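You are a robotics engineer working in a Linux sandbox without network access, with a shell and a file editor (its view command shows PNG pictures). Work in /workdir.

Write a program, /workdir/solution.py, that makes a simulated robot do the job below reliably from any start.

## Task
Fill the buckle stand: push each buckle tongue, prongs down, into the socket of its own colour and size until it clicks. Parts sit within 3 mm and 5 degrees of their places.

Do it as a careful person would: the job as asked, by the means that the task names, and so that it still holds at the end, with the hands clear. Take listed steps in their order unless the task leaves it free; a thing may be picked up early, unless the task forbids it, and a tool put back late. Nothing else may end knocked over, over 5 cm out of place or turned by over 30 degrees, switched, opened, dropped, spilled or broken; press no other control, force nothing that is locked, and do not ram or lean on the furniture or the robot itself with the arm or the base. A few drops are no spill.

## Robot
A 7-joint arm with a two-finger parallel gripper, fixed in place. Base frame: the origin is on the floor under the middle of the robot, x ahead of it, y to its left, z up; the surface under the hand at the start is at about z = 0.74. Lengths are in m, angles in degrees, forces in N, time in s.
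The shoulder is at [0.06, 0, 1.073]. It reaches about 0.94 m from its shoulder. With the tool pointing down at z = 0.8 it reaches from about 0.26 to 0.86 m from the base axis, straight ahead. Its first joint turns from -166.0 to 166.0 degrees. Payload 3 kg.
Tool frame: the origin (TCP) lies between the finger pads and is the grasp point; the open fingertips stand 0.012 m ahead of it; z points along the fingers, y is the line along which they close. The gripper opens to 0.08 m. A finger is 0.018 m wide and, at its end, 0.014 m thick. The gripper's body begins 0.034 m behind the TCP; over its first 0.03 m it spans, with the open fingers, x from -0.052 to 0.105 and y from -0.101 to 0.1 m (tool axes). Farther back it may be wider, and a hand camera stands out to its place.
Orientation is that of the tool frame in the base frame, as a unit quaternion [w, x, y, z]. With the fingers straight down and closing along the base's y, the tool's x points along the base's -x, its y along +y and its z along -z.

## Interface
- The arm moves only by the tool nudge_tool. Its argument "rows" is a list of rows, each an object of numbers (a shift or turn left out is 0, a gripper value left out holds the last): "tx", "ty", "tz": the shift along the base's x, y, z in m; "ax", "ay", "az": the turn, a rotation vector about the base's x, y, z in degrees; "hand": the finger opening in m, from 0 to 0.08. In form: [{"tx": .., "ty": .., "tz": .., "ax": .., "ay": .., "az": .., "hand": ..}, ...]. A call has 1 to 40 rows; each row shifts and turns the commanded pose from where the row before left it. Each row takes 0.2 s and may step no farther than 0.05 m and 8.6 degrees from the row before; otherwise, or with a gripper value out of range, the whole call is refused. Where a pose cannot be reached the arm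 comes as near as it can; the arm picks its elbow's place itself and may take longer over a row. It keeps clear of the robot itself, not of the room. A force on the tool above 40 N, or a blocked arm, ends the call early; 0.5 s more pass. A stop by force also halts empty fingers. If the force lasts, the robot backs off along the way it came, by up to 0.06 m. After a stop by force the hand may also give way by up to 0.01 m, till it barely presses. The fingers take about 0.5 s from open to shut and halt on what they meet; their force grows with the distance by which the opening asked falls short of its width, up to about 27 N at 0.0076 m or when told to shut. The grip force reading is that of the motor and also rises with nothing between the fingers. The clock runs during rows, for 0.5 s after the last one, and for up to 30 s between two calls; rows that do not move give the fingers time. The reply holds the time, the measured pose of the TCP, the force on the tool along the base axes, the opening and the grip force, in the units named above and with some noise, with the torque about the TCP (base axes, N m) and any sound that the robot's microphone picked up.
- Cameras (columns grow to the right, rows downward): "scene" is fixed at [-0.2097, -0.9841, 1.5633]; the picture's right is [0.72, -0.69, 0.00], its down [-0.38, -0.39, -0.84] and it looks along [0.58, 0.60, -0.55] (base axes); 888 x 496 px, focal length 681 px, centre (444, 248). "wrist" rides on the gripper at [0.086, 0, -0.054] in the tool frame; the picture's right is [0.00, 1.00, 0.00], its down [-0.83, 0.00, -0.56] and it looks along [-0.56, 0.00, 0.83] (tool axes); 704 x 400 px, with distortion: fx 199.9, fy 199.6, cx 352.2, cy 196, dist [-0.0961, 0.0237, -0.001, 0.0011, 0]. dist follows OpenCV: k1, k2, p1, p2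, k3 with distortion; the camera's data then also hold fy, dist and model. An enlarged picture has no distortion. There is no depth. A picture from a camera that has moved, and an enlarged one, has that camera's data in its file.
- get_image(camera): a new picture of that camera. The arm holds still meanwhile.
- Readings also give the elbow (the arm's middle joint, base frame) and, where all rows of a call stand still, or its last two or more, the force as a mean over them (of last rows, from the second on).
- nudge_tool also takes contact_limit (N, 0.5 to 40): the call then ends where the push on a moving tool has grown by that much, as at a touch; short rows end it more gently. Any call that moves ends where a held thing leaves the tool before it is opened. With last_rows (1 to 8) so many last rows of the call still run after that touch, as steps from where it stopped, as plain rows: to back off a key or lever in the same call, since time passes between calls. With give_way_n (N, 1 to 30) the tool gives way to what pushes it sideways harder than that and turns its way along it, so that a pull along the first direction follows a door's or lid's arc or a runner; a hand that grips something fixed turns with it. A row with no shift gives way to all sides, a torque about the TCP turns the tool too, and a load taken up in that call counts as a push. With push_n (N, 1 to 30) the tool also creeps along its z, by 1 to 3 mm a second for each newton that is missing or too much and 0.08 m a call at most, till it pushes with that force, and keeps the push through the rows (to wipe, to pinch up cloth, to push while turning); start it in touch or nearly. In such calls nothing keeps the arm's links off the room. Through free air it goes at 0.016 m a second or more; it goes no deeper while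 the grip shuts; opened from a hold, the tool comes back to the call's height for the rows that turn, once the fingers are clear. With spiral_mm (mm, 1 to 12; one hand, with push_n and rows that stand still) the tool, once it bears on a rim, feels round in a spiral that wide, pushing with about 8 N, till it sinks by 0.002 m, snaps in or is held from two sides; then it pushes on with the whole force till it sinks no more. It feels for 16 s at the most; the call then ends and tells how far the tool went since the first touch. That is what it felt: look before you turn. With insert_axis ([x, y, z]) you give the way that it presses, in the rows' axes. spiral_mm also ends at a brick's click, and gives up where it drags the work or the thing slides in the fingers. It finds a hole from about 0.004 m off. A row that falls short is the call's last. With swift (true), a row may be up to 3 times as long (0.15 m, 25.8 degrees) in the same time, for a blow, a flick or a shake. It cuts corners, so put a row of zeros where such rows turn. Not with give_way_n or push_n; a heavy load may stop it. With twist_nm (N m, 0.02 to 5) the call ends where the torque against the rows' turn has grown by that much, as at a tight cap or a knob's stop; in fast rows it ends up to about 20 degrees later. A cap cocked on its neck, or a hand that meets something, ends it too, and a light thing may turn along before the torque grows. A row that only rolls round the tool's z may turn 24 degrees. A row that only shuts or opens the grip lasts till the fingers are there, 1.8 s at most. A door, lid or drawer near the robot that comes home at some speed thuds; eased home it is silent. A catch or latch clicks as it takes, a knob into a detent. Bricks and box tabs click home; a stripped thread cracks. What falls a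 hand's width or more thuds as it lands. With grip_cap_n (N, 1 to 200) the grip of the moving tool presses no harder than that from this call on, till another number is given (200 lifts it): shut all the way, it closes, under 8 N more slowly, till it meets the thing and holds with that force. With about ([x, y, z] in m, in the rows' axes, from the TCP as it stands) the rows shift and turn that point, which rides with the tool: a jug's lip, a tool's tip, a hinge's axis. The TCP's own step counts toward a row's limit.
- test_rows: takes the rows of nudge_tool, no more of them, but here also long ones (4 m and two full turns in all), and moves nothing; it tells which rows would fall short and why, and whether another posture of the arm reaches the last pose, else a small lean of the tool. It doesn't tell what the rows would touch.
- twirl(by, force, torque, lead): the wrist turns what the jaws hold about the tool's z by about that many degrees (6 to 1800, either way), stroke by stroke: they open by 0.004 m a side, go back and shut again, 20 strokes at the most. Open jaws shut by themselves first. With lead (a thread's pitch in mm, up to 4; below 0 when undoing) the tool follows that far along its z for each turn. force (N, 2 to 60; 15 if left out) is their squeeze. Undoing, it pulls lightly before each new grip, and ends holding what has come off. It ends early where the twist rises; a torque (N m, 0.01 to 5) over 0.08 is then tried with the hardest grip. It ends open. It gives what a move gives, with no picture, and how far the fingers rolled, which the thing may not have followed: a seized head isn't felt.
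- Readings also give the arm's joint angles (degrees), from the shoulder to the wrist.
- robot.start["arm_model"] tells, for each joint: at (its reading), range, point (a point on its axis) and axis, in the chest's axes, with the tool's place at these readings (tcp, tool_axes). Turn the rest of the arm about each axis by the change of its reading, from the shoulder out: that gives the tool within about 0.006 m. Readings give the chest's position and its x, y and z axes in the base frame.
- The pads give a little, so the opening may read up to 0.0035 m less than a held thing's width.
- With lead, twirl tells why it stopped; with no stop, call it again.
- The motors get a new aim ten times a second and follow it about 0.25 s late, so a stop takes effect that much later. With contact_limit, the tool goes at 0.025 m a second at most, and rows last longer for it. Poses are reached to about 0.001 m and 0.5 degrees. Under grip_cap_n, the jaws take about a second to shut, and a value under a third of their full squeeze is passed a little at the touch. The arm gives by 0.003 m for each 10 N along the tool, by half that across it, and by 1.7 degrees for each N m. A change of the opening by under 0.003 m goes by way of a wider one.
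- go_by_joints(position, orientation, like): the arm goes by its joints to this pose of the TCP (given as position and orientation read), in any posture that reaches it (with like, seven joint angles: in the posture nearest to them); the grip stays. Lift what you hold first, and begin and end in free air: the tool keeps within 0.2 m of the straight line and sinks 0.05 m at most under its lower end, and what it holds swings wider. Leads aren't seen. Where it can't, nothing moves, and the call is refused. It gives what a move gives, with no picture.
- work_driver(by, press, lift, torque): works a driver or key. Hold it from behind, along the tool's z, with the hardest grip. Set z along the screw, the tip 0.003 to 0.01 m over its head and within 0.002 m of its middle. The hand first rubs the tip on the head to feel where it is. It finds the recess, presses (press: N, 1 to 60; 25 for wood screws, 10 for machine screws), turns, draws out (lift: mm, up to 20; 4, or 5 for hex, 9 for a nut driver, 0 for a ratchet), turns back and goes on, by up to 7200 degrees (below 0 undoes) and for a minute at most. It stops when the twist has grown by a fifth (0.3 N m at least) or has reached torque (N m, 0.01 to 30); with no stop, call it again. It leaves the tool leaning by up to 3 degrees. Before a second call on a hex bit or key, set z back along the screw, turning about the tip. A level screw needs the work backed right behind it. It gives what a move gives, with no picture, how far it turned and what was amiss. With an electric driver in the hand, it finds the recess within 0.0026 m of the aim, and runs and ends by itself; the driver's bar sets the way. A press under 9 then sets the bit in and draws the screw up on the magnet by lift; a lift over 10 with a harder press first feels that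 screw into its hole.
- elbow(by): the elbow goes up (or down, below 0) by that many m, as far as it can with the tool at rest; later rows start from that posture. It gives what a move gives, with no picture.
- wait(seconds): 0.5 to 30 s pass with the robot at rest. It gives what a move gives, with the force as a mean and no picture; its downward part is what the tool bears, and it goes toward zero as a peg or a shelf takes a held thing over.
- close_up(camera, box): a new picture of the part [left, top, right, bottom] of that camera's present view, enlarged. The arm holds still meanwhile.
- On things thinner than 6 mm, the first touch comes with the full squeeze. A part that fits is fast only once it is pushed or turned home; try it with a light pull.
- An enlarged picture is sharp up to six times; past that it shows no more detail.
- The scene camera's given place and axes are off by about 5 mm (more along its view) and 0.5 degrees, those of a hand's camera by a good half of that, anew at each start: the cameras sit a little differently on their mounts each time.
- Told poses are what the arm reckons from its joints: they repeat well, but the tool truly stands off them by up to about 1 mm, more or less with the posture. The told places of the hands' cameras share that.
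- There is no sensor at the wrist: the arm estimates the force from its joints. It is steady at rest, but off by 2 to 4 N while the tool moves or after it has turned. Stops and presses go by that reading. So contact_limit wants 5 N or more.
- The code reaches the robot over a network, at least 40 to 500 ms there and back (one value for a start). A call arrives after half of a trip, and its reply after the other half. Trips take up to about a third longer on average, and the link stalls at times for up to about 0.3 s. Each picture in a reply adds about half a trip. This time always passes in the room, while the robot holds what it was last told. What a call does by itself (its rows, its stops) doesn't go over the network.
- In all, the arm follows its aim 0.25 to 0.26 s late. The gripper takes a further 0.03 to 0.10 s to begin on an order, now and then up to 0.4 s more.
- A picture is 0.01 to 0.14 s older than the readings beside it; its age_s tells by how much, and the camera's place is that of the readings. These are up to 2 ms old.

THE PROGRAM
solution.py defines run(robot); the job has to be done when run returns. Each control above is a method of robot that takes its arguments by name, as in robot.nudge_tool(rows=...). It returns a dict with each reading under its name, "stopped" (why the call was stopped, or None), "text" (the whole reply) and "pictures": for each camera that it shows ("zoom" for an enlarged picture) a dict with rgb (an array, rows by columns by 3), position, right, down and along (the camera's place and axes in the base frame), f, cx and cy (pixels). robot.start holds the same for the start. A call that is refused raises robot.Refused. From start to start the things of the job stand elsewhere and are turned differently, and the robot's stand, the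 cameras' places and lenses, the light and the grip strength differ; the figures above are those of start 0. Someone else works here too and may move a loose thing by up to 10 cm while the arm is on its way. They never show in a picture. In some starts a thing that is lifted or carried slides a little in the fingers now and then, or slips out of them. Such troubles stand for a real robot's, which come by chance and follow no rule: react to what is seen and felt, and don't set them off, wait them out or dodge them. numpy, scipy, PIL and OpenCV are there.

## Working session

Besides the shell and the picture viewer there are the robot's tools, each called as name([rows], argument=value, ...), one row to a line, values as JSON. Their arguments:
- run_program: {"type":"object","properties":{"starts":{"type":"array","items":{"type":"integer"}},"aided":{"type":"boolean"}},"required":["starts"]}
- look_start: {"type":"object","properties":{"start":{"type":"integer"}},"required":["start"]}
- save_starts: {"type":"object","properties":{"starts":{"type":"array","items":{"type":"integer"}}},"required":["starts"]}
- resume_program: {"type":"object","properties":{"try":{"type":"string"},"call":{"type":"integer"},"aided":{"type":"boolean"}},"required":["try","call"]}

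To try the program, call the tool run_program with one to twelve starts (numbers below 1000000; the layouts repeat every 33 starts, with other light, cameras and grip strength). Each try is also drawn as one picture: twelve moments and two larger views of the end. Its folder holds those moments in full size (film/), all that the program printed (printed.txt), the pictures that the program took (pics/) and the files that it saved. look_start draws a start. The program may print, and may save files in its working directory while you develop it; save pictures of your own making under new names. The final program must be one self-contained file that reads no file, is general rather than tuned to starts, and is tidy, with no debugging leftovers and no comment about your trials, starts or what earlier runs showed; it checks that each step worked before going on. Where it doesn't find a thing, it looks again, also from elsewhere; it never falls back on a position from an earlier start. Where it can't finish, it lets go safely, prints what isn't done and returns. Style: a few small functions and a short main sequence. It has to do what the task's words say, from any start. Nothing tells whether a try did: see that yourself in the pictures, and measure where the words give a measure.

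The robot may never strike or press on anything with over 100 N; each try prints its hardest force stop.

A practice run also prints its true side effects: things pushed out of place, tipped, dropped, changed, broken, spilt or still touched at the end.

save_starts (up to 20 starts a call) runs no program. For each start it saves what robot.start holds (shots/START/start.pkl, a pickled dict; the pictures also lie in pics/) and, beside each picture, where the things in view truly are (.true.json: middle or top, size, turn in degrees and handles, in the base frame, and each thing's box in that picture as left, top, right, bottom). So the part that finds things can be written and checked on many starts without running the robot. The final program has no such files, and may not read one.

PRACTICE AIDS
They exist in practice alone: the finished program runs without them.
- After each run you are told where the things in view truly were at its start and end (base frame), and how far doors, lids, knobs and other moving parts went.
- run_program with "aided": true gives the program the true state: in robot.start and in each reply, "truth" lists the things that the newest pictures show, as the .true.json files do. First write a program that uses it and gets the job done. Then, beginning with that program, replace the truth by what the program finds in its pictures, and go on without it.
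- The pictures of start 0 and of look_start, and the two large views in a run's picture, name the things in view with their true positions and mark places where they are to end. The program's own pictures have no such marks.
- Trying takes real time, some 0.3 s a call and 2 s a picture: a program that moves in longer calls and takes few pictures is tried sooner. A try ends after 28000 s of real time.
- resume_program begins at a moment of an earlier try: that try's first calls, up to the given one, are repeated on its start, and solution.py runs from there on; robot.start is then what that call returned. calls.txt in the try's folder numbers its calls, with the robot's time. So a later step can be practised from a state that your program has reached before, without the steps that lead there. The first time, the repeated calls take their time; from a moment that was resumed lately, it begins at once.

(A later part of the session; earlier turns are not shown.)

View /workdir/runs/004_start1/pics/001_zoom.png

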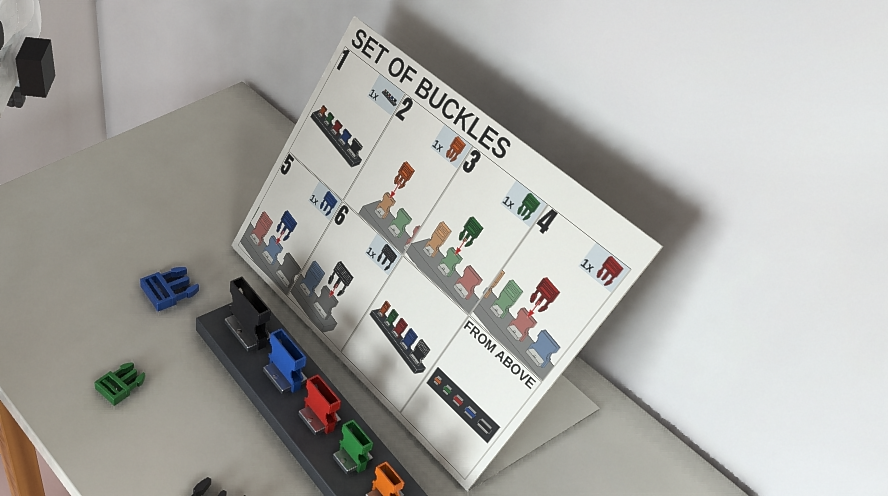

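View /workdir/runs/004_start1/pics/002_zoom.png

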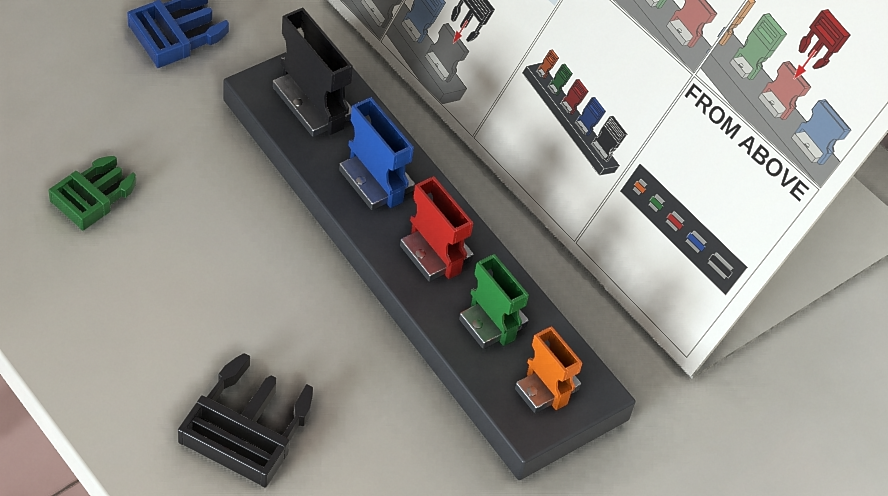

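View /workdir/runs/004_start1/pics/003_zoom.png

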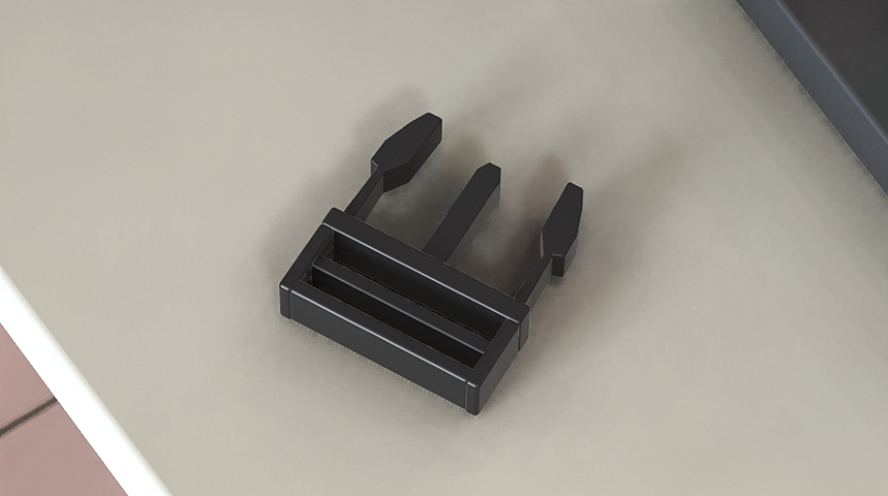

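View /workdir/runs/004_start1/pics/008_zoom.png

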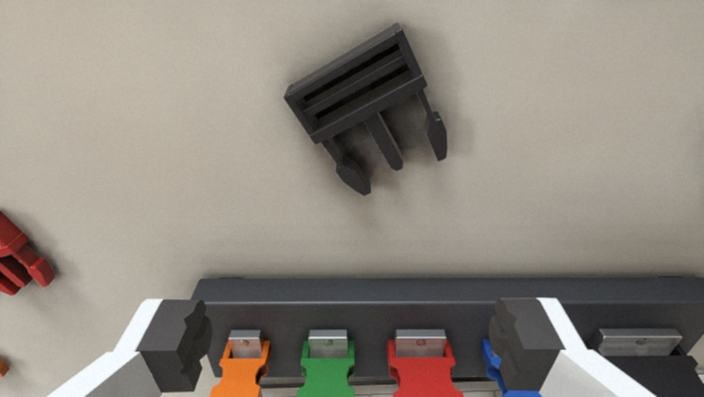

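View /workdir/runs/004_start1/pics/012_zoom.png

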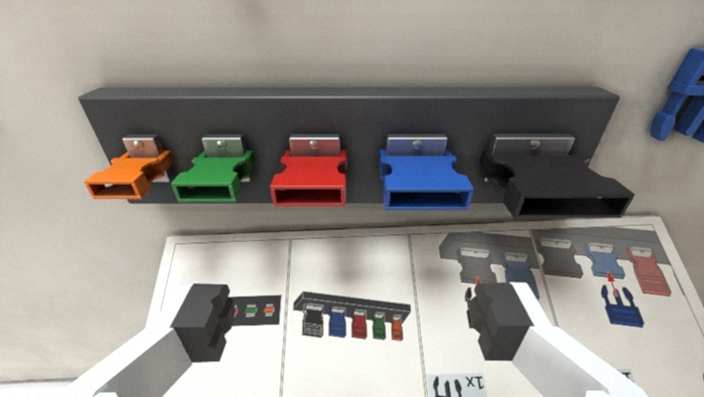

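View /workdir/runs/004_start1/film.png

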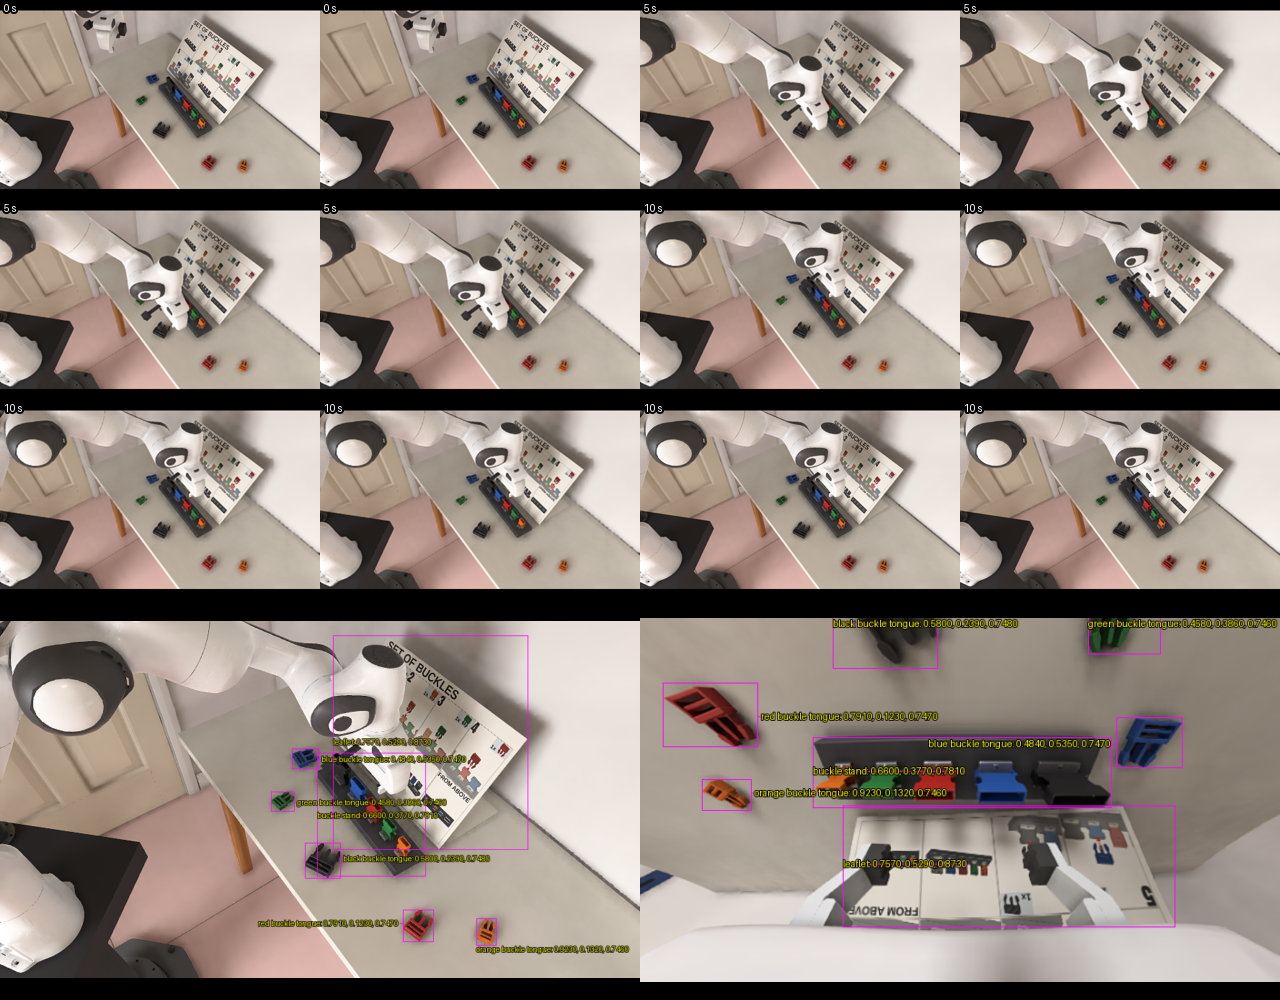

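```bash
cd /workdir; cat > dev/kin.py <<'E'
import numpy as np
from scipy.spatial.transform import Rotation as Rot
class Arm:
    def __init__(s,start):
        m=start['arm_model']; A=np.array(start['chest axes']).T; c=np.array(start['chest position'])
        s.at=np.radians(m['at']); s.lo,s.hi=np.radians(m['range']).T
        s.pt=np.array(m['point'])@A.T+c; s.ax=np.array(m['axis'])@A.T; s.ax/=np.linalg.norm(s.ax,axis=1)[:,None]
        s.tcp=A@np.array(m['tcp'])+c; s.R=A@np.array(m['tool_axes']).T
    def fk(s,q):
        Rs=Rot.from_rotvec(s.ax*(q-s.at)[:,None]).as_matrix()
        R=np.eye(3);t=np.zeros(3);P=[];A=[]
        for i in range(7):
            P.append(R@s.pt[i]+t);A.append(R@s.ax[i])
            t=t+R@(s.pt[i]-Rs[i]@s.pt[i]);R=R@Rs[i]
        return R@s.tcp+t,R@s.R,np.array(P),np.array(A)
    def ik(s,p,R,q,margin=np.radians(6),n=60):
        q=q.copy(); mid=(s.lo+s.hi)/2
        for i in range(n):
            pp,RR,P,A=s.fk(q)
            e=np.r_[p-pp,0.3*Rot.from_matrix(R@RR.T).as_rotvec()]
            if np.linalg.norm(e)<3e-4: return q
            J=np.vstack([np.cross(A,pp-P).T,0.3*A.T])
            free=np.ones(7)
            for k in range(2):
                Jf=J*free
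                dq=Jf.T@np.linalg.solve(Jf@Jf.T+4e-4*np.eye(6),e)
                free=free*~(((q<=s.lo+margin)&(dq<0))|((q>=s.hi-margin)&(dq>0)))
            dq*=min(1,0.4/np.abs(dq).max())
            q=np.clip(q+dq,s.lo+margin,s.hi-margin)
        return None
def tool(yaw,tilt,cam_top):
    u=np.array([np.cos(yaw),np.sin(yaw),0]);up=np.array([0,0,1.])
    z=np.sin(tilt)*u-np.cos(tilt)*up; x=np.cos(tilt)*u+np.sin(tilt)*up
    if not cam_top:x=-x
    return np.c_[x,np.cross(z,x),z]
E
cat > dev/reach.py <<'E'
import pickle,json,numpy as np,sys
sys.path.insert(0,'dev')
from kin import *
np.set_printoptions(linewidth=200,suppress=True)
for i in range(33):
    s=pickle.load(open(f'shots/{i}/start.pkl','rb')); arm=Arm(s)
    t=json.load(open(f'shots/{i}/pics/000_scene.true.json'))['things']
    out=[]
    for th in t:
        c=np.array(th['centre']); az=np.arctan2(c[1],c[0]-0.06)
        if 'tongue' in th['name']:
            yaw=np.radians(th['yaw']+90); u=np.array([np.cos(yaw),np.sin(yaw),0])
            p=c-u*0.02; p[2]=0.756
            q=arm.ik(p,tool(yaw,np.radians(42),True),np.r_[az,np.radians([30,0,100,0,20,-175])])
            d=(np.degrees(yaw-az)+180)%360-180
            out.append(f"{th['name'][:3]} r{np.hypot(c[0]-.06,c[1]):.2f} d{d:4.0f} "+('  --- NO ---  ' if q is None else '%4.0f %4.0f %4.0f'%tuple(np.degrees(q[[2,3,6]]))))
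        elif 'stand' in th['name']:
            yaw=np.radians(th['yaw']+90)
            if np.cos(yaw-az)<0: yaw+=np.pi
            v=np.array([-np.sin(yaw),np.cos(yaw),0]); r=''
            for k in(-.13,0,.13):
                p=c+k*v;p[2]=0.83
                q=arm.ik(p,tool(yaw,np.radians(48),False),np.r_[az,np.radians([30,0,100,0,20,0])])
                r+='N' if q is None else 'y'
            out.append(r+' d%3.0f'%((np.degrees(yaw-az)+180)%360-180))
    print('%2d'%i,' | '.join(out))
E
python3 dev/reach.py
cat > solution.py <<'E'
import numpy as np
from scipy.spatial.transform import Rotation as Rot

def pose(r):
    q=r['orientation']
    return np.array(r['position']), Rot.from_quat([q[1],q[2],q[3],q[0]])

def move(robot,r,p,R,hand=None,**kw):
    p0,R0=pose(r)
    d=np.array(p)-p0; w=(R*R0.inv()).as_rotvec(degrees=True)
    n=int(max(1,np.ceil(max(np.linalg.norm(d)/0.04,np.linalg.norm(w)/8))))
    row=dict(tx=d[0]/n,ty=d[1]/n,tz=d[2]/n,ax=w[0]/n,ay=w[1]/n,az=w[2]/n)
    if hand is not None: row['hand']=hand
    return robot.nudge_tool(rows=[row]*n,**kw)

def run(robot):
    r=robot.start
    cam=r['pictures']['scene']
    p=np.array([0.55,0.15,1.1])
    v=p-cam['position']; v/=np.linalg.norm(v)
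    h=np.cross(v,[0,0,1]);h/=np.linalg.norm(h); dn=np.cross(v,h)
    for name,y in (('side',v),('front',h),('side2',-v)):
        z=dn; x=np.cross(y,z)
        R=Rot.from_matrix(np.c_[x,y,z]); q=R.as_quat()
        try:
            r=robot.go_by_joints(position=list(p),orientation=[q[3],q[0],q[1],q[2]])
        except robot.Refused as e:
            print(e); continue
        print(name,r['text'])
        c=p-0.09*z-cam['position']
        px=cam['cx']+cam['f']*(c@cam['right'])/(c@cam['along']); py=cam['cy']+cam['f']*(c@cam['down'])/(c@cam['along'])
        robot.close_up(camera='scene',box=[max(0,px-200),max(0,py-125),px+200,py+125])
E
```

```text
 0 yyN d 28 | ora r0.65 d  64   --- NO ---   | gre r0.53 d -18   --- NO ---   | red r0.79 d  17   23   90 -203 | blu r0.65 d  38   38  115 -203 | bla r0.53 d  25   --- NO ---  
 1 yyN d  8 | ora r0.87 d  63   --- NO ---   | gre r0.55 d   9   --- NO ---   | red r0.74 d  48   --- NO ---   | blu r0.68 d -14  -23  117 -154 | bla r0.57 d  44   39  127 -203
 2 yNN d 18 | ora r0.63 d  56   --- NO ---   | gre r0.40 d   6   --- NO ---   | red r0.83 d  -8  -13   79 -163 | blu r0.53 d  25   --- NO ---   | bla r0.42 d  15   --- NO ---  
 3 yNN d 19 | ora r0.58 d  71   --- NO ---   | gre r0.50 d   7   --- NO ---   | red r0.80 d -20  -28   87 -142 | blu r0.66 d   2   --- NO ---   | bla r0.55 d  39   29  133 -203
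 4 NNN d  4 | ora r0.54 d  82   --- NO ---   | gre r0.40 d -30   --- NO ---   | red r0.66 d  41   44  112 -203 | blu r0.58 d -44  -46  132 -115 | bla r0.38 d  18   --- NO ---  
 5 yNN d  2 | ora r0.75 d  84   --- NO ---   | gre r0.64 d -59  -50  115  -95 | red r0.64 d  17   --- NO ---   | blu r0.86 d -34  -36   60 -123 | bla r0.56 d -15   --- NO ---  
 6 yyN d 30 | ora r0.74 d  63   --- NO ---   | gre r0.47 d   8   --- NO ---   | red r0.89 d  36   --- NO ---   | blu r0.64 d  19   --- NO ---   | bla r0.58 d  19   --- NO ---  
 7 NNN d  4 | ora r0.61 d  23   --- NO ---   | gre r0.56 d -36  -42  138 -125 | red r0.80 d   3    4   90 -184 | blu r0.77 d  -4   -6   98 -171 | bla r0.49 d -40  -43  148 -119
 8 yNN d 15 | ora r0.59 d  61   --- NO ---   | gre r0.55 d -45  -47  137 -114 | red r0.72 d -15  -25  109 -149 | blu r0.67 d -32  -40  116 -129 | bla r0.51 d  19   --- NO ---  
 9 yyN d 29 | ora r0.61 d  73   --- NO ---   | gre r0.36 d -10   --- NO ---   | red r0.73 d  47   --- NO ---   | blu r0.65 d  30   29  120 -203 | bla r0.49 d   7   --- NO ---  
10 yyy d 31 | ora r0.65 d  95   --- NO ---   | gre r0.47 d  25   --- NO ---   | red r0.80 d  35   55   79 -203 | blu r0.72 d   5    8  109 -188 | bla r0.53 d  13   --- NO ---  
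11 NNy d-17 | ora r0.66 d  19   23  121 -203 | gre r0.50 d   0   --- NO ---   | red r0.82 d -35  -38   78 -121 | blu r0.72 d -25  -34  108 -137 | bla r0.48 d -17   --- NO ---  
12 yNN d  9 | ora r0.67 d  53   --- NO ---   | gre r0.67 d -73  -48  101  -85 | red r0.79 d  26   34   89 -203 | blu r0.80 d -16  -24   89 -149 | bla r0.47 d  21   --- NO ---  
13 yyN d 31 | ora r0.74 d  66   --- NO ---   | gre r0.47 d -18   --- NO ---   | red r0.80 d  49   --- NO ---   | blu r0.67 d -10   --- NO ---   | bla r0.51 d  30   --- NO ---  
14 yNN d 19 | ora r0.59 d 109   --- NO ---   | gre r0.41 d -26   --- NO ---   | red r0.81 d   6    9   87 -189 | blu r0.64 d -28  -36  124 -135 | bla r0.50 d  63   --- NO ---  
15 yNN d 20 | ora r0.66 d  46   56  109 -203 | gre r0.48 d -68  -53  142  -85 | red r0.54 d -10   --- NO ---   | blu r0.61 d  -5   --- NO ---   | bla r0.44 d  -2   --- NO ---  
16 yyN d 21 | ora r0.75 d  53   --- NO ---   | gre r0.52 d -12   --- NO ---   | red r0.84 d  37   --- NO ---   | blu r0.49 d  -4   --- NO ---   | bla r0.53 d  -6   --- NO ---  
17 yyy d  6 | ora r0.81 d  77   --- NO ---   | gre r0.54 d  -6   --- NO ---   | red r0.82 d  -5   -8   82 -169 | blu r0.77 d  16   22   95 -203 | bla r0.60 d  44   42  122 -203
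18 yyN d 26 | ora r0.75 d  63   --- NO ---   | gre r0.55 d   3   --- NO ---   | red r0.88 d  15   23   59 -203 | blu r0.69 d   0   --- NO ---   | bla r0.54 d  47   40  131 -203
19 yyN d 14 | ora r0.71 d  87   --- NO ---   | gre r0.57 d -45  -47  134 -113 | red r0.81 d  37   --- NO ---   | blu r0.62 d -20   --- NO ---   | bla r0.49 d -16   --- NO ---  
20 yyy d -1 | ora r0.67 d  74   --- NO ---   | gre r0.61 d -49  -49  124 -106 | red r0.82 d  10   15   82 -197 | blu r0.78 d   7   10   95 -190 | bla r0.60 d  28   --- NO ---  
21 yyN d 24 | ora r0.67 d  79   --- NO ---   | gre r0.52 d -35  -40  144 -126 | red r0.83 d  27   40   75 -203 | blu r0.53 d  50   47  131 -203 | bla r0.52 d  25   --- NO ---  
22 yyN d 19 | ora r0.75 d  74   --- NO ---   | gre r0.54 d -27   --- NO ---   | red r0.72 d   3    4  109 -184 | blu r0.78 d  34   46   87 -203 | bla r0.60 d  37   32  126 -203
23 yNN d 19 | ora r0.82 d  61   --- NO ---   | gre r0.59 d -31  -39  133 -132 | red r0.81 d  27   38   80 -203 | blu r0.70 d  13   19  113 -201 | bla r0.60 d  36   31  125 -203
24 yNN d 10 | ora r0.78 d  20   27   92 -203 | gre r0.61 d -55  -50  123  -99 | red r0.67 d -29  -38  118 -133 | blu r0.76 d  -1   -2  100 -176 | bla r0.54 d  36   --- NO ---  
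25 yNN d 17 | ora r0.66 d  45   55  108 -203 | gre r0.50 d -30   --- NO ---   | red r0.75 d -15  -24  102 -149 | blu r0.60 d -21   --- NO ---   | bla r0.45 d  39   --- NO ---  
26 yyN d 31 | ora r0.71 d  45   --- NO ---   | gre r0.52 d   6   --- NO ---   | red r0.72 d   2    3  108 -182 | blu r0.61 d   1   --- NO ---   | bla r0.46 d   3   --- NO ---  
27 yyy d  8 | ora r0.83 d  89   --- NO ---   | gre r0.69 d  14   21  116 -202 | red r0.76 d  -2   -5  100 -174 | blu r0.79 d  41   --- NO ---   | bla r0.62 d  34   30  124 -203
28 NNN d -6 | ora r0.40 d  84   --- NO ---   | gre r0.41 d -41   --- NO ---   | red r0.57 d -20   --- NO ---   | blu r0.54 d -55  -51  135 -100 | bla r0.33 d   0   --- NO ---  
29 yyy d 41 | ora r0.74 d 105   --- NO ---   | gre r0.52 d  -5   --- NO ---   | red r0.82 d  45   --- NO ---   | blu r0.62 d  24   --- NO ---   | bla r0.52 d  18   --- NO ---  
30 yNN d 12 | ora r0.72 d  39   49   98 -203 | gre r0.44 d -24   --- NO ---   | red r0.87 d   1    2   63 -180 | blu r0.63 d  10   --- NO ---   | bla r0.63 d  35   34  120 -203
31 yyy d 36 | ora r0.80 d  43   --- NO ---   | gre r0.58 d   7   --- NO ---   | red r0.87 d  48   --- NO ---   | blu r0.68 d -18  -29  118 -146 | bla r0.56 d  29   --- NO ---  
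32 yyN d 20 | ora r0.73 d 103   --- NO ---   | gre r0.40 d  19   --- NO ---   | red r0.87 d -15  -20   60 -151 | blu r0.50 d  -3   --- NO ---   | bla r0.51 d  54   --- NO ---  
```

run_program(starts=[1])

```text
start 1: the program ran to its end; ended at 14 s after 6 calls; force stops 0; side effects: none; picture: runs/005_start1/film.png
truly, at the start (base frame, m): buckle stand middle [0.66, 0.377, 0.781], turned 130.0 degrees; orange buckle tongue middle [0.923, 0.132, 0.746], turned -18.0 degrees; green buckle tongue middle [0.458, 0.386, 0.746], turned -37.0 degrees; red buckle tongue middle [0.791, 0.123, 0.747], turned -32.0 degrees; blue buckle tongue middle [0.484, 0.535, 0.747], turned -52.0 degrees; black buckle tongue middle [0.58, 0.239, 0.748], turned -21.0 degrees
truly, at the end (base frame, m): buckle stand middle [0.66, 0.377, 0.781], turned 130.0 degrees; orange buckle tongue middle [0.923, 0.132, 0.746], turned -18.0 degrees; green buckle tongue middle [0.458, 0.386, 0.746], turned -37.0 degrees; red buckle tongue middle [0.791, 0.123, 0.747], turned -32.0 degrees; blue buckle tongue middle [0.484, 0.535, 0.747], turned -52.0 degrees; black buckle tongue middle [0.58, 0.239, 0.748], turned -21.0 degrees
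side clock: 2.0
position: [0.5503, 0.1497, 1.0995]
orientation: [0.05, -0.112, 0.902, -0.415]
contact_force: [-2.0, -2.2, 0.7]
torque: [0.05, -0.35, 0.22]
finger_gap: 0.0801
grip_force: 0.1
joint angles: [41.9, 1.2, -8.9, 118.0, -45.9, 84.1, 33.6]
elbow: [0.1339, 0.0489, 1.3869]
chest position: [-0.0, 0.0001, 1.0727]
chest axes: [[1.0, -0.0001, -0.0001], [0.0001, 1.0, -0.0001], [0.0001, 0.0001, 1.0]]
front clock: 6.7
position: [0.5503, 0.1503, 1.0997]
orientation: [0.332, 0.559, 0.715, -0.258]
contact_force: [-0.7, -1.5, -0.8]
torque: [0.3, -0.45, -0.03]
finger_gap: 0.0801
grip_force: 0.0
joint angles: [-67.5, -59.6, 81.7, 121.3, 9.9, 66.9, 82.2]
elbow: [0.033, 0.2781, 1.2429]
chest position: [-0.0, -0.0, 1.0727]
chest axes: [[1.0, -0.0001, 0.0], [0.0001, 1.0, 0.0], [0.0, 0.0, 1.0]]
side2 clock: 13.6
position: [0.5502, 0.15, 1.0997]
orientation: [0.416, 0.901, 0.11, 0.051]
contact_force: [-1.4, -1.0, -0.1]
torque: [-0.26, 0.16, 0.45]
finger_gap: 0.0801
grip_force: 0.1
joint angles: [25.6, 1.2, 7.6, 118.0, -46.3, 84.3, -145.9]
elbow: [0.135, 0.048, 1.387]
chest position: [-0.0001, -0.0, 1.0727]
chest axes: [[1.0, 0.0, 0.0], [0.0, 1.0, 0.0], [0.0, 0.0, 1.0]]
```

```bash
cd /workdir/runs/005_start1/pics; ls; python3 -c "
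import cv2,glob,numpy as np
f=sorted(glob.glob('*zoom.png'))
cv2.imwrite('/workdir/dev/t.png',np.vstack([cv2.imread(x) for x in f]))
"; cat *zoom.json
```

```text
000_scene.json
000_scene.png
000_wrist.json
000_wrist.png
002_zoom.json
002_zoom.png
005_zoom.json
005_zoom.png
008_zoom.json
008_zoom.png
{"position": [0.6568, -0.2746, 1.6137], "right": [0.9866, 0.1634, 0.0], "down": [0.1286, -0.7765, -0.6168], "along": [-0.1008, 0.6086, -0.7871], "f": 1252.1, "cx": 521.8, "cy": 465.4, "age_s": 0.051}{"position": [0.6568, -0.2746, 1.6137], "right": [0.9866, 0.1634, 0.0], "down": [0.1286, -0.7765, -0.6168], "along": [-0.1008, 0.6086, -0.7871], "f": 1252.1, "cx": 521.8, "cy": 465.4, "age_s": 0.041}{"position": [0.6568, -0.2746, 1.6137], "right": [0.9866, 0.1634, 0.0], "down": [0.1286, -0.7765, -0.6168], "along": [-0.1008, 0.6086, -0.7871], "f": 1252.1, "cx": 521.8, "cy": 465.4, "age_s": 0.025}
```

View /workdir/dev/t.png

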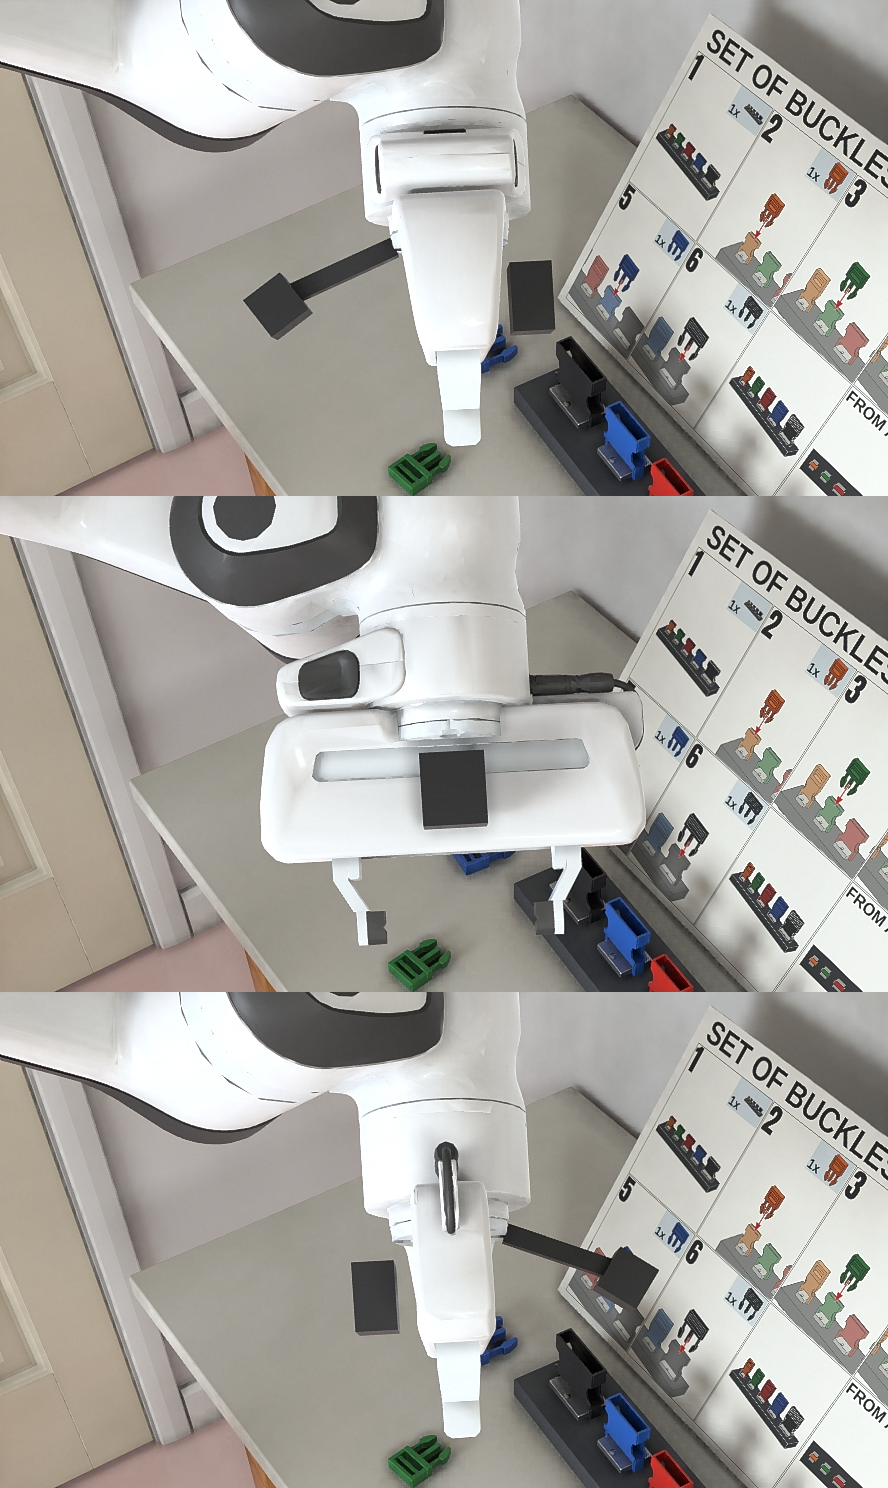

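```bash
cd /workdir; cat > dev/handgeo.py <<'E'
import json,numpy as np
from scipy.spatial.transform import Rotation as Rot
c=json.load(open('runs/005_start1/pics/002_zoom.json'))
def back(q,p,px,axis,val):
    R=Rot.from_quat([*q[1:],q[0]]).as_matrix()
    d=np.array(c['along'])+np.array(c['right'])*(px[0]-c['cx'])/c['f']+np.array(c['down'])*(px[1]-c['cy'])/c['f']
    o=R.T@(np.array(c['position'])-p); d=R.T@d
    return np.round(o+d*(val-o[axis])/d[axis],4)
q=[0.05,-0.112,0.902,-0.415];p=np.array([0.5503,0.1497,1.0995])
for n,px,y in [('tip',(445,445),-.05),('tip',(481,445),-.05),('cam',(279,338),.013),('cam',(244,300),-.013),('cam',(311,317),.013),('cam',(279,273),-.013),('box',(554,329),.018),('box',(511,331),.018),('box',(552,261),-.018),('body',(426,362),-.09),('body',(485,362),-.09),('link7',(366,218),0),('link7',(528,218),0)]:
    print(n,back(q,p,px,1,y))
q=[0.332,0.559,0.715,-0.258];p=np.array([0.5503,0.1503,1.0997])
for n,px,x in [('pad',(386,944-496),0),('pad',(367,911-496),0),('padout',(358,944-496),0),('knee',(358,911-496),0),('knee2',(333,882-496),0),('root',(331,861-496),0),('pad2',(536,934-496),0),('box',(422,829-496),-.05),('box',(487,826-496),-.05),('cable',(643,690-496),0),('body',(262,850-496),0),('body',(645,835-496),0)]:
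    print(n,back(q,p,px,0,x))
E
python3 dev/handgeo.py
cat > dev/reach2.py <<'E'
import pickle,json,numpy as np,sys
sys.path.insert(0,'dev')
from kin import *
np.set_printoptions(linewidth=200,suppress=True,precision=0)
s=pickle.load(open(f'shots/0/start.pkl','rb')); arm=Arm(s)
rng=np.random.default_rng(0)
for r,d in [(0.46,0),(0.46,-20),(0.52,0),(0.52,20),(0.6,0),(0.6,30),(0.7,0)]:
  for tilt in (38,45):
    p=np.array([r+0.06,0,0.82]); R=tool(np.radians(d),np.radians(tilt),False)
    sols=[]
    for k in range(60):
        q=arm.ik(p,R,rng.uniform(arm.lo,arm.hi)*0.8)
        if q is not None and q[1]>0:
            P=arm.fk(q)[2]; sols.append((P[3][2],P[5][2],np.degrees(q)))
    sols.sort(key=lambda a:-a[0])
    print(r,d,tilt,len(sols))
    for fl in (0,1):
      for a in [x for x in sols if (abs(x[2][4])>100)==fl][:2]: print('    elbow z %.2f wrist z %.2f'%a[:2],a[2])
E
python3 dev/reach2.py
```

```text
tip [ 0.0061 -0.05    0.0134]
tip [-0.0118 -0.05    0.0145]
cam [ 0.0927  0.013  -0.0486]
cam [ 0.1059 -0.013  -0.0675]
cam [ 0.0747  0.013  -0.0589]
cam [ 0.087  -0.013  -0.0805]
box [-0.0575  0.018  -0.0453]
box [-0.0336  0.018  -0.0455]
box [-0.0554 -0.018  -0.0785]
body [ 0.0122 -0.09   -0.0267]
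body [-0.0152 -0.09   -0.0251]
link7 [ 0.0408  0.     -0.1086]
link7 [-0.0455  0.     -0.1041]
pad [ 0.     -0.0384  0.0148]
pad [ 0.     -0.0473 -0.0035]
padout [ 0.     -0.0533  0.0138]
knee [ 0.     -0.0521 -0.0038]
knee2 [ 0.     -0.0643 -0.0201]
root [ 0.     -0.0646 -0.0314]
pad2 [0.     0.0425 0.0145]
box [-0.05   -0.0138 -0.042 ]
box [-0.05    0.0185 -0.0416]
cable [ 0.      0.1084 -0.1129]
body [ 0.     -0.1007 -0.0395]
body [ 0.      0.1049 -0.0351]
0.46 0 38 12
    elbow z 1.34 wrist z 1.03 [  51.   23.  -43.  141.  158.   17. -142.]
    elbow z 1.34 wrist z 1.02 [  56.   25.  -48.  142.  155.   18. -136.]
0.46 0 45 13
    elbow z 1.30 wrist z 1.00 [  76.   38.  -63.  147.  158.   31. -124.]
    elbow z 1.30 wrist z 1.00 [  76.   38.  -63.  147.  158.   31. -124.]
0.46 -20 38 18
    elbow z 1.36 wrist z 1.03 [  -1.   16.   -1.  142. -141.   18. -203.]
    elbow z 1.36 wrist z 1.03 [  -1.   16.   -1.  142. -141.   18. -203.]
0.46 -20 45 12
    elbow z 1.36 wrist z 1.02 [ -20.   15.   19.  146. -144.   30. -202.]
    elbow z 1.35 wrist z 1.03 [  37.   18.  -33.  143. -152.   22. -182.]
0.52 0 38 13
    elbow z 1.33 wrist z 1.03 [  30.   26.  -25.  129.  158.   11. -146.]
    elbow z 1.33 wrist z 1.03 [  31.   26.  -26.  129.  158.   11. -146.]
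0.52 0 45 16
    elbow z 1.31 wrist z 1.01 [  56.   33.  -49.  135.  158.   24. -134.]
    elbow z 1.31 wrist z 1.01 [  56.   33.  -49.  135.  158.   24. -134.]
0.52 20 38 15
    elbow z 1.34 wrist z 1.03 [   8.   22.   -5.  132.  132.   16. -145.]
    elbow z 1.34 wrist z 1.03 [  11.   22.   -8.  132.  132.   17. -144.]
0.52 20 45 14
    elbow z 1.34 wrist z 1.02 [   1.   21.   -1.  134.  142.   23. -158.]
    elbow z 1.34 wrist z 1.02 [  12.   21.  -11.  135.  140.   26. -154.]
0.6 0 38 20
    elbow z 1.29 wrist z 0.93 [ -5.  34.   7. 134.   7. -27.  -8.]
    elbow z 1.29 wrist z 0.93 [  9.  35. -12. 134. -14. -27.  16.]
    elbow z 1.29 wrist z 1.03 [  12.   34.   -8.  111.  158.    2. -151.]
    elbow z 1.29 wrist z 1.03 [  13.   34.   -9.  111.  157.    2. -149.]
0.6 0 45 18
    elbow z 1.29 wrist z 1.02 [  31.   35.  -27.  117.  158.   14. -142.]
    elbow z 1.29 wrist z 1.02 [  31.   35.  -27.  117.  158.   14. -142.]
0.6 30 38 20
    elbow z 1.26 wrist z 0.94 [-22.  40.   6. 119. -78. -24.  34.]
    elbow z 1.26 wrist z 0.94 [-23.  40.   8. 119. -78. -23.  33.]
    elbow z 1.31 wrist z 1.02 [   9.   30.   -8.  121.  105.   20. -126.]
    elbow z 1.29 wrist z 1.02 [ -26.   34.   30.  118.  101.    4. -135.]
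0.6 30 45 25
    elbow z 1.25 wrist z 0.90 [-36.  43.  21. 127. -52. -26.   0.]
    elbow z 1.25 wrist z 0.90 [-36.  43.  22. 127. -51. -26.  -1.]
    elbow z 1.31 wrist z 1.01 [   3.   29.   -3.  121.  117.   25. -140.]
    elbow z 1.30 wrist z 1.01 [  20.   31.  -21.  123.  118.   31. -135.]
0.7 0 38 30
    elbow z 1.25 wrist z 0.93 [  0.  43.  -1. 114.  -2. -15.   2.]
    elbow z 1.25 wrist z 0.93 [  0.  43.  -1. 114.  -3. -15.   3.]
    elbow z 1.24 wrist z 0.99 [  8.  45.   0.  96. 104.  -6. -98.]
    elbow z 1.24 wrist z 0.99 [  7.  45.   2.  95. 105.  -6. -99.]
0.7 0 45 19
    elbow z 1.24 wrist z 0.90 [ -2.  45.   3. 115.   4. -25.  -5.]
    elbow z 1.24 wrist z 0.90 [ -2.  45.   4. 115.   5. -25.  -6.]
    elbow z 1.24 wrist z 1.01 [  18.   46.  -14.   93.  144.    4. -132.]
    elbow z 1.23 wrist z 1.00 [  23.   47.  -20.   95.  138.    6. -122.]/workdir/dev/kin.py:28: RuntimeWarning: divide by zero encountered in scalar divide
  dq*=min(1,0.4/np.abs(dq).max())
```

```bash
cd /workdir; cat > dev/base.py <<'E'
import numpy as np, pickle, cv2
from scipy.spatial.transform import Rotation as Rot
np.set_printoptions(precision=4,suppress=True,linewidth=200)
def pose(r):
    q=r['orientation']
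    return np.array(r['position']), Rot.from_quat([q[1],q[2],q[3],q[0]]).as_matrix()
def tool(yaw,tilt,cam_top):
    u=np.array([np.cos(yaw),np.sin(yaw),0]);up=np.array([0,0,1.])
    z=np.sin(tilt)*u-np.cos(tilt)*up; x=np.cos(tilt)*u+np.sin(tilt)*up
    if not cam_top:x=-x
    return np.c_[x,np.cross(z,x),z]
class B:
    def __init__(s,robot):
        s.robot=robot; s.r=robot.start; s.shots=[]; s.hand=0.08
    def move(s,p,R=None,step=0.04,**kw):
        p0,R0=pose(s.r)
        if R is None: R=R0
        d=np.array(p)-p0; w=Rot.from_matrix(R@R0.T).as_rotvec(degrees=True)
        n=int(max(1,np.ceil(max(np.linalg.norm(d)/step,np.linalg.norm(w)/8))))
        row=dict(tx=d[0]/n,ty=d[1]/n,tz=d[2]/n,ax=w[0]/n,ay=w[1]/n,az=w[2]/n)
        s.r=s.robot.nudge_tool(rows=[row]*n,**kw)
        pp,RR=pose(s.r)
        print('move',np.array(p),'err',(pp-p)*1000,Rot.from_matrix(RR@R.T).as_rotvec(degrees=True).round(2),'F',s.r['contact_force'],'gap',s.r['finger_gap'],s.r['grip_force'],s.r['joint angles'],s.r['stopped'],s.r.get('sound'))
        return s.r
    def grip(s,w,**kw):
        s.r=s.robot.nudge_tool(rows=[dict(hand=w)],**kw); print('grip',s.r['finger_gap'],s.r['grip_force'],s.r['contact_force'],s.r['stopped'])
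    def joints(s,p,R,like):
        q=Rot.from_matrix(R).as_quat()
        s.r=s.robot.go_by_joints(position=[float(x) for x in p],orientation=[q[3],q[0],q[1],q[2]],like=[float(x) for x in like])
        print('joints',np.round(like),s.r['joint angles'],s.r['position'],s.r['stopped'],s.r['clock'])
    def zoom(s,pts,tag):
        w=s.robot.start['pictures']['wrist']
        p0,R0=pose(s.robot.start); p,R=pose(s.r)
        C=R@R0.T@np.c_[w['right'],w['down'],w['along']]; o=p+R@R0.T@(w['position']-p0)
        K=np.array([[w['f'],0,w['cx']],[0,w['fy'],w['cy']],[0,0,1]])
        px=cv2.projectPoints((np.array(pts)-o)@C,np.zeros(3),np.zeros(3),K,w['dist'])[0][:,0]
        lo=np.maximum(px.min(0),0);hi=np.minimum(px.max(0),[704,400])
        z=s.robot.close_up(camera='wrist',box=[*map(float,lo),*map(float,hi)])
        pic=z['pictures']['zoom']; s.shots.append(dict(tag=tag,pic=pic,p=p,R=R,truth=z.get('truth'),gap=s.r['finger_gap']))
        pickle.dump(s.shots,open('shots.pkl','wb'))
    def scene(s,p,half,tag):
        cam=s.robot.start['pictures']['scene']; c=np.array(p)-cam['position']
        px=cam['cx']+cam['f']*(c@cam['right'])/(c@cam['along']); py=cam['cy']+cam['f']*(c@cam['down'])/(c@cam['along'])
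        h=half*cam['f']/(c@cam['along'])
        z=s.robot.close_up(camera='scene',box=[max(0,px-h),max(0,py-h),min(888,px+h),min(496,py+h)])
def cube(c,h):
    return [np.array(c)+np.array([a,b,d])*h for a in(-1,1) for b in(-1,1) for d in(-1,1)]
E
cat > dev/exp.py <<'E'
def run(robot):
    b=B(robot); T={t['name'].split()[0]:t for t in robot.start['truth']}
    for name in ['orange','red','black','green','blue']:
        t=T[name]; c=np.array(t['centre']); yaw=np.radians(t['yaw']+90)
        for dy,back,side in [(0,0,0),(0,0.09,0),(0,0,0.08),(70,0.09,0),(-90,0.12,0)]:
            if name=='black' and dy!=0: continue
            a=yaw+np.radians(dy); u=np.array([np.cos(a),np.sin(a),0]); v=np.array([-u[1],u[0],0])
            p=c+u*(0.086-back)+v*side; p[2]=0.85 if name=='black' else 0.82
            if pose(b.r)[0][2]<0.87 and back==0 and side==0: 
                b.move(pose(b.r)[0]*[1,1,0]+[0,0,0.9]); b.move(p*[1,1,0]+[0,0,0.9],tool(a,0,False))
            b.move(p,tool(a,0,False))
            h=t['size'][2]*0.6
            b.zoom(cube(c,np.array([h,h,0.008])),name)
    t=T['buckle']; c=np.array(t['centre']); yaw=np.radians(t['yaw']+90)
    u=np.array([np.cos(yaw),np.sin(yaw),0]); v=np.array([-u[1],u[0],0])
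    b.move(pose(b.r)[0]*[1,1,0]+[0,0,0.92])
    b.move(c*[1,1,0]+[0,0,0.92]-0.1*u,tool(yaw,0,False))
    for back,z,tilt in [(0.13,0.85,20),(0.07,0.88,0),(0.0,0.91,-25)]:
      for k in [0.125,0.075,0.02,-0.04,-0.11]:
        R=tool(yaw,np.radians(tilt),False)
        cam=c+v*k-u*back; cam[2]=z+0.03
        b.move(cam-R@[0.086,0,-0.054],R)
        b.zoom([c+v*(k+a)+u*e+[0,0,d] for a in(-.06,.06) for e in (-.02,.02) for d in(-.025,.045)],'stand')
    R=tool(yaw,0,False)
    b.move(c*[1,1,0]+[0,0,0.95]-0.05*u,R)
    b.zoom([c+v*a+u*e+[0,0,d] for a in(-.18,.18) for e in (-.05,.05) for d in(-.04,.045)],'stand')
E
cat dev/base.py dev/exp.py > solution.py
```

```text
(no output)
```

run_program(starts=[4], aided=true)

```text
start 4: the program ran to its end; ended at 118 s after 88 calls; force stops 0; side effects: none; picture: runs/006_start4/film.png
truly, at the start (base frame, m): buckle stand middle [0.566, -0.121, 0.781], turned -99.0 degrees; orange buckle tongue middle [0.384, -0.437, 0.746], turned -61.0 degrees; green buckle tongue middle [0.427, 0.169, 0.746], turned -95.0 degrees; red buckle tongue middle [0.571, -0.415, 0.747], turned -88.0 degrees; blue buckle tongue middle [0.606, 0.206, 0.747], turned -113.0 degrees; black buckle tongue middle [0.438, -0.06, 0.748], turned -81.0 degrees; leaflet middle [0.753, -0.125, 0.873], turned -88.0 degrees
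truly, at the end (base frame, m): buckle stand middle [0.566, -0.121, 0.781], turned -99.0 degrees; orange buckle tongue middle [0.384, -0.437, 0.746], turned -61.0 degrees; green buckle tongue middle [0.427, 0.169, 0.746], turned -95.0 degrees; red buckle tongue middle [0.571, -0.415, 0.747], turned -88.0 degrees; blue buckle tongue middle [0.606, 0.206, 0.747], turned -113.0 degrees; black buckle tongue middle [0.438, -0.06, 0.748], turned -81.0 degrees; leaflet middle [0.753, -0.125, 0.873], turned -88.0 degrees
 -0.48  0.21] F [0.2, 1.8, -1.5] gap 0.08 0.1 [121.2, -18.9, -136.7, 143.3, -75.3, 9.2, 63.1] None None
move [ 0.5388 -0.0964  0.8587] err [ 0.8105 -0.259  -0.2703] [ 0.01  0.24 -0.2 ] F [1.4, 2.4, -0.1] gap 0.08 0.0 [114.5, -19.1, -136.8, 143.9, -69.6, 7.8, 51.2] None None
move [ 0.5294 -0.1557  0.8587] err [-0.6035 -0.2977 -0.3703] [-0.17 -0.08  0.01] F [-0.2, 1.5, 0.1] gap 0.08 0.0 [105.4, -20.9, -135.4, 143.5, -66.9, 6.7, 40.3] None None
move [ 0.5185 -0.2248  0.8587] err [ 0.247  -0.1595  0.8297] [-0.07  0.02  0.14] F [-0.1, -0.1, 0.6] gap 0.08 0.0 [94.5, -24.8, -131.6, 141.4, -59.2, 8.5, 24.2] None None
move [ 0.6014 -0.      0.856 ] err [ 0.3427 -0.2581 -0.7   ] [-0.11  0.12 -0.18] F [-0.7, 0.8, -0.5] gap 0.08 0.0 [123.6, -33.9, -124.4, 126.2, -43.6, 42.0, 38.7] None None
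move [ 0.5935 -0.0494  0.856 ] err [-0.3356  0.3263  0.5   ] [ 0.11 -0.01 -0.06] F [0.8, -0.5, 1.0] gap 0.08 0.1 [117.1, -33.2, -123.6, 127.6, -43.6, 41.3, 33.4] None None
move [ 0.5849 -0.1037  0.856 ] err [ 0.4683 -0.0508  0.2   ] [ 0.23 -0.02 -0.06] F [0.8, 0.5, -0.7] gap 0.08 0.2 [111.0, -33.4, -123.4, 127.6, -43.8, 41.3, 27.5] None None
move [ 0.5755 -0.163   0.856 ] err [ 0.3544  0.4105 -0.3   ] [ 0.11 -0.12  0.05] F [1.1, 0.5, -0.4] gap 0.08 0.0 [106.2, -33.5, -124.6, 126.6, -43.2, 41.4, 20.6] None None
move [ 0.5646 -0.2321  0.856 ] err [-0.2952  0.5487  0.2   ] [-0.23  0.02 -0.06] F [-0.4, 0.1, -0.9] gap 0.08 0.1 [101.8, -34.5, -126.6, 123.8, -42.6, 42.4, 12.9] None None
move [ 0.64   -0.0062  0.8547] err [-0.7968 -0.4382  0.2858] [-0.24  0.16 -0.11] F [-1.2, -1.2, 1.2] gap 0.08 0.0 [135.9, -50.8, -127.6, 96.1, -32.9, 79.1, 28.9] None None
move [ 0.6322 -0.0555  0.8547] err [0.925  0.4462 0.0858] [ 0.36 -0.24  0.11] F [-0.5, -0.4, -1.2] gap 0.08 0.1 [131.8, -49.4, -128.6, 97.2, -33.0, 78.7, 24.2] None None
move [ 0.6236 -0.1099  0.8547] err [-0.1711  0.0691  0.0858] [-0.18  0.05  0.23] F [0.1, -0.9, 3.0] gap 0.08 0.1 [127.5, -48.9, -129.1, 97.3, -34.7, 79.6, 20.2] None None
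move [ 0.6142 -0.1691  0.8547] err [ 0.1149  0.4304 -0.4142] [0.04 0.03 0.18] F [-1.0, -0.4, 0.2] gap 0.08 0.1 [124.4, -48.2, -131.5, 96.0, -35.1, 80.0, 14.5] None None
move [ 0.6032 -0.2383  0.8547] err [ 0.0653 -0.5314 -0.0142] [ 0.17  0.02 -0.32] F [0.5, 0.9, -0.3] gap 0.08 0.1 [120.4, -49.6, -132.6, 92.3, -37.1, 81.9, 8.9] None None
move [ 0.5166 -0.1132  0.95  ] err [-0.2156 -0.0217  0.1   ] [-0.35 -0.09  0.05] F [0.3, 0.5, 0.1] gap 0.08 0.1 [65.5, -14.1, -80.0, 140.9, -20.8, 43.4, 10.3] None None
```

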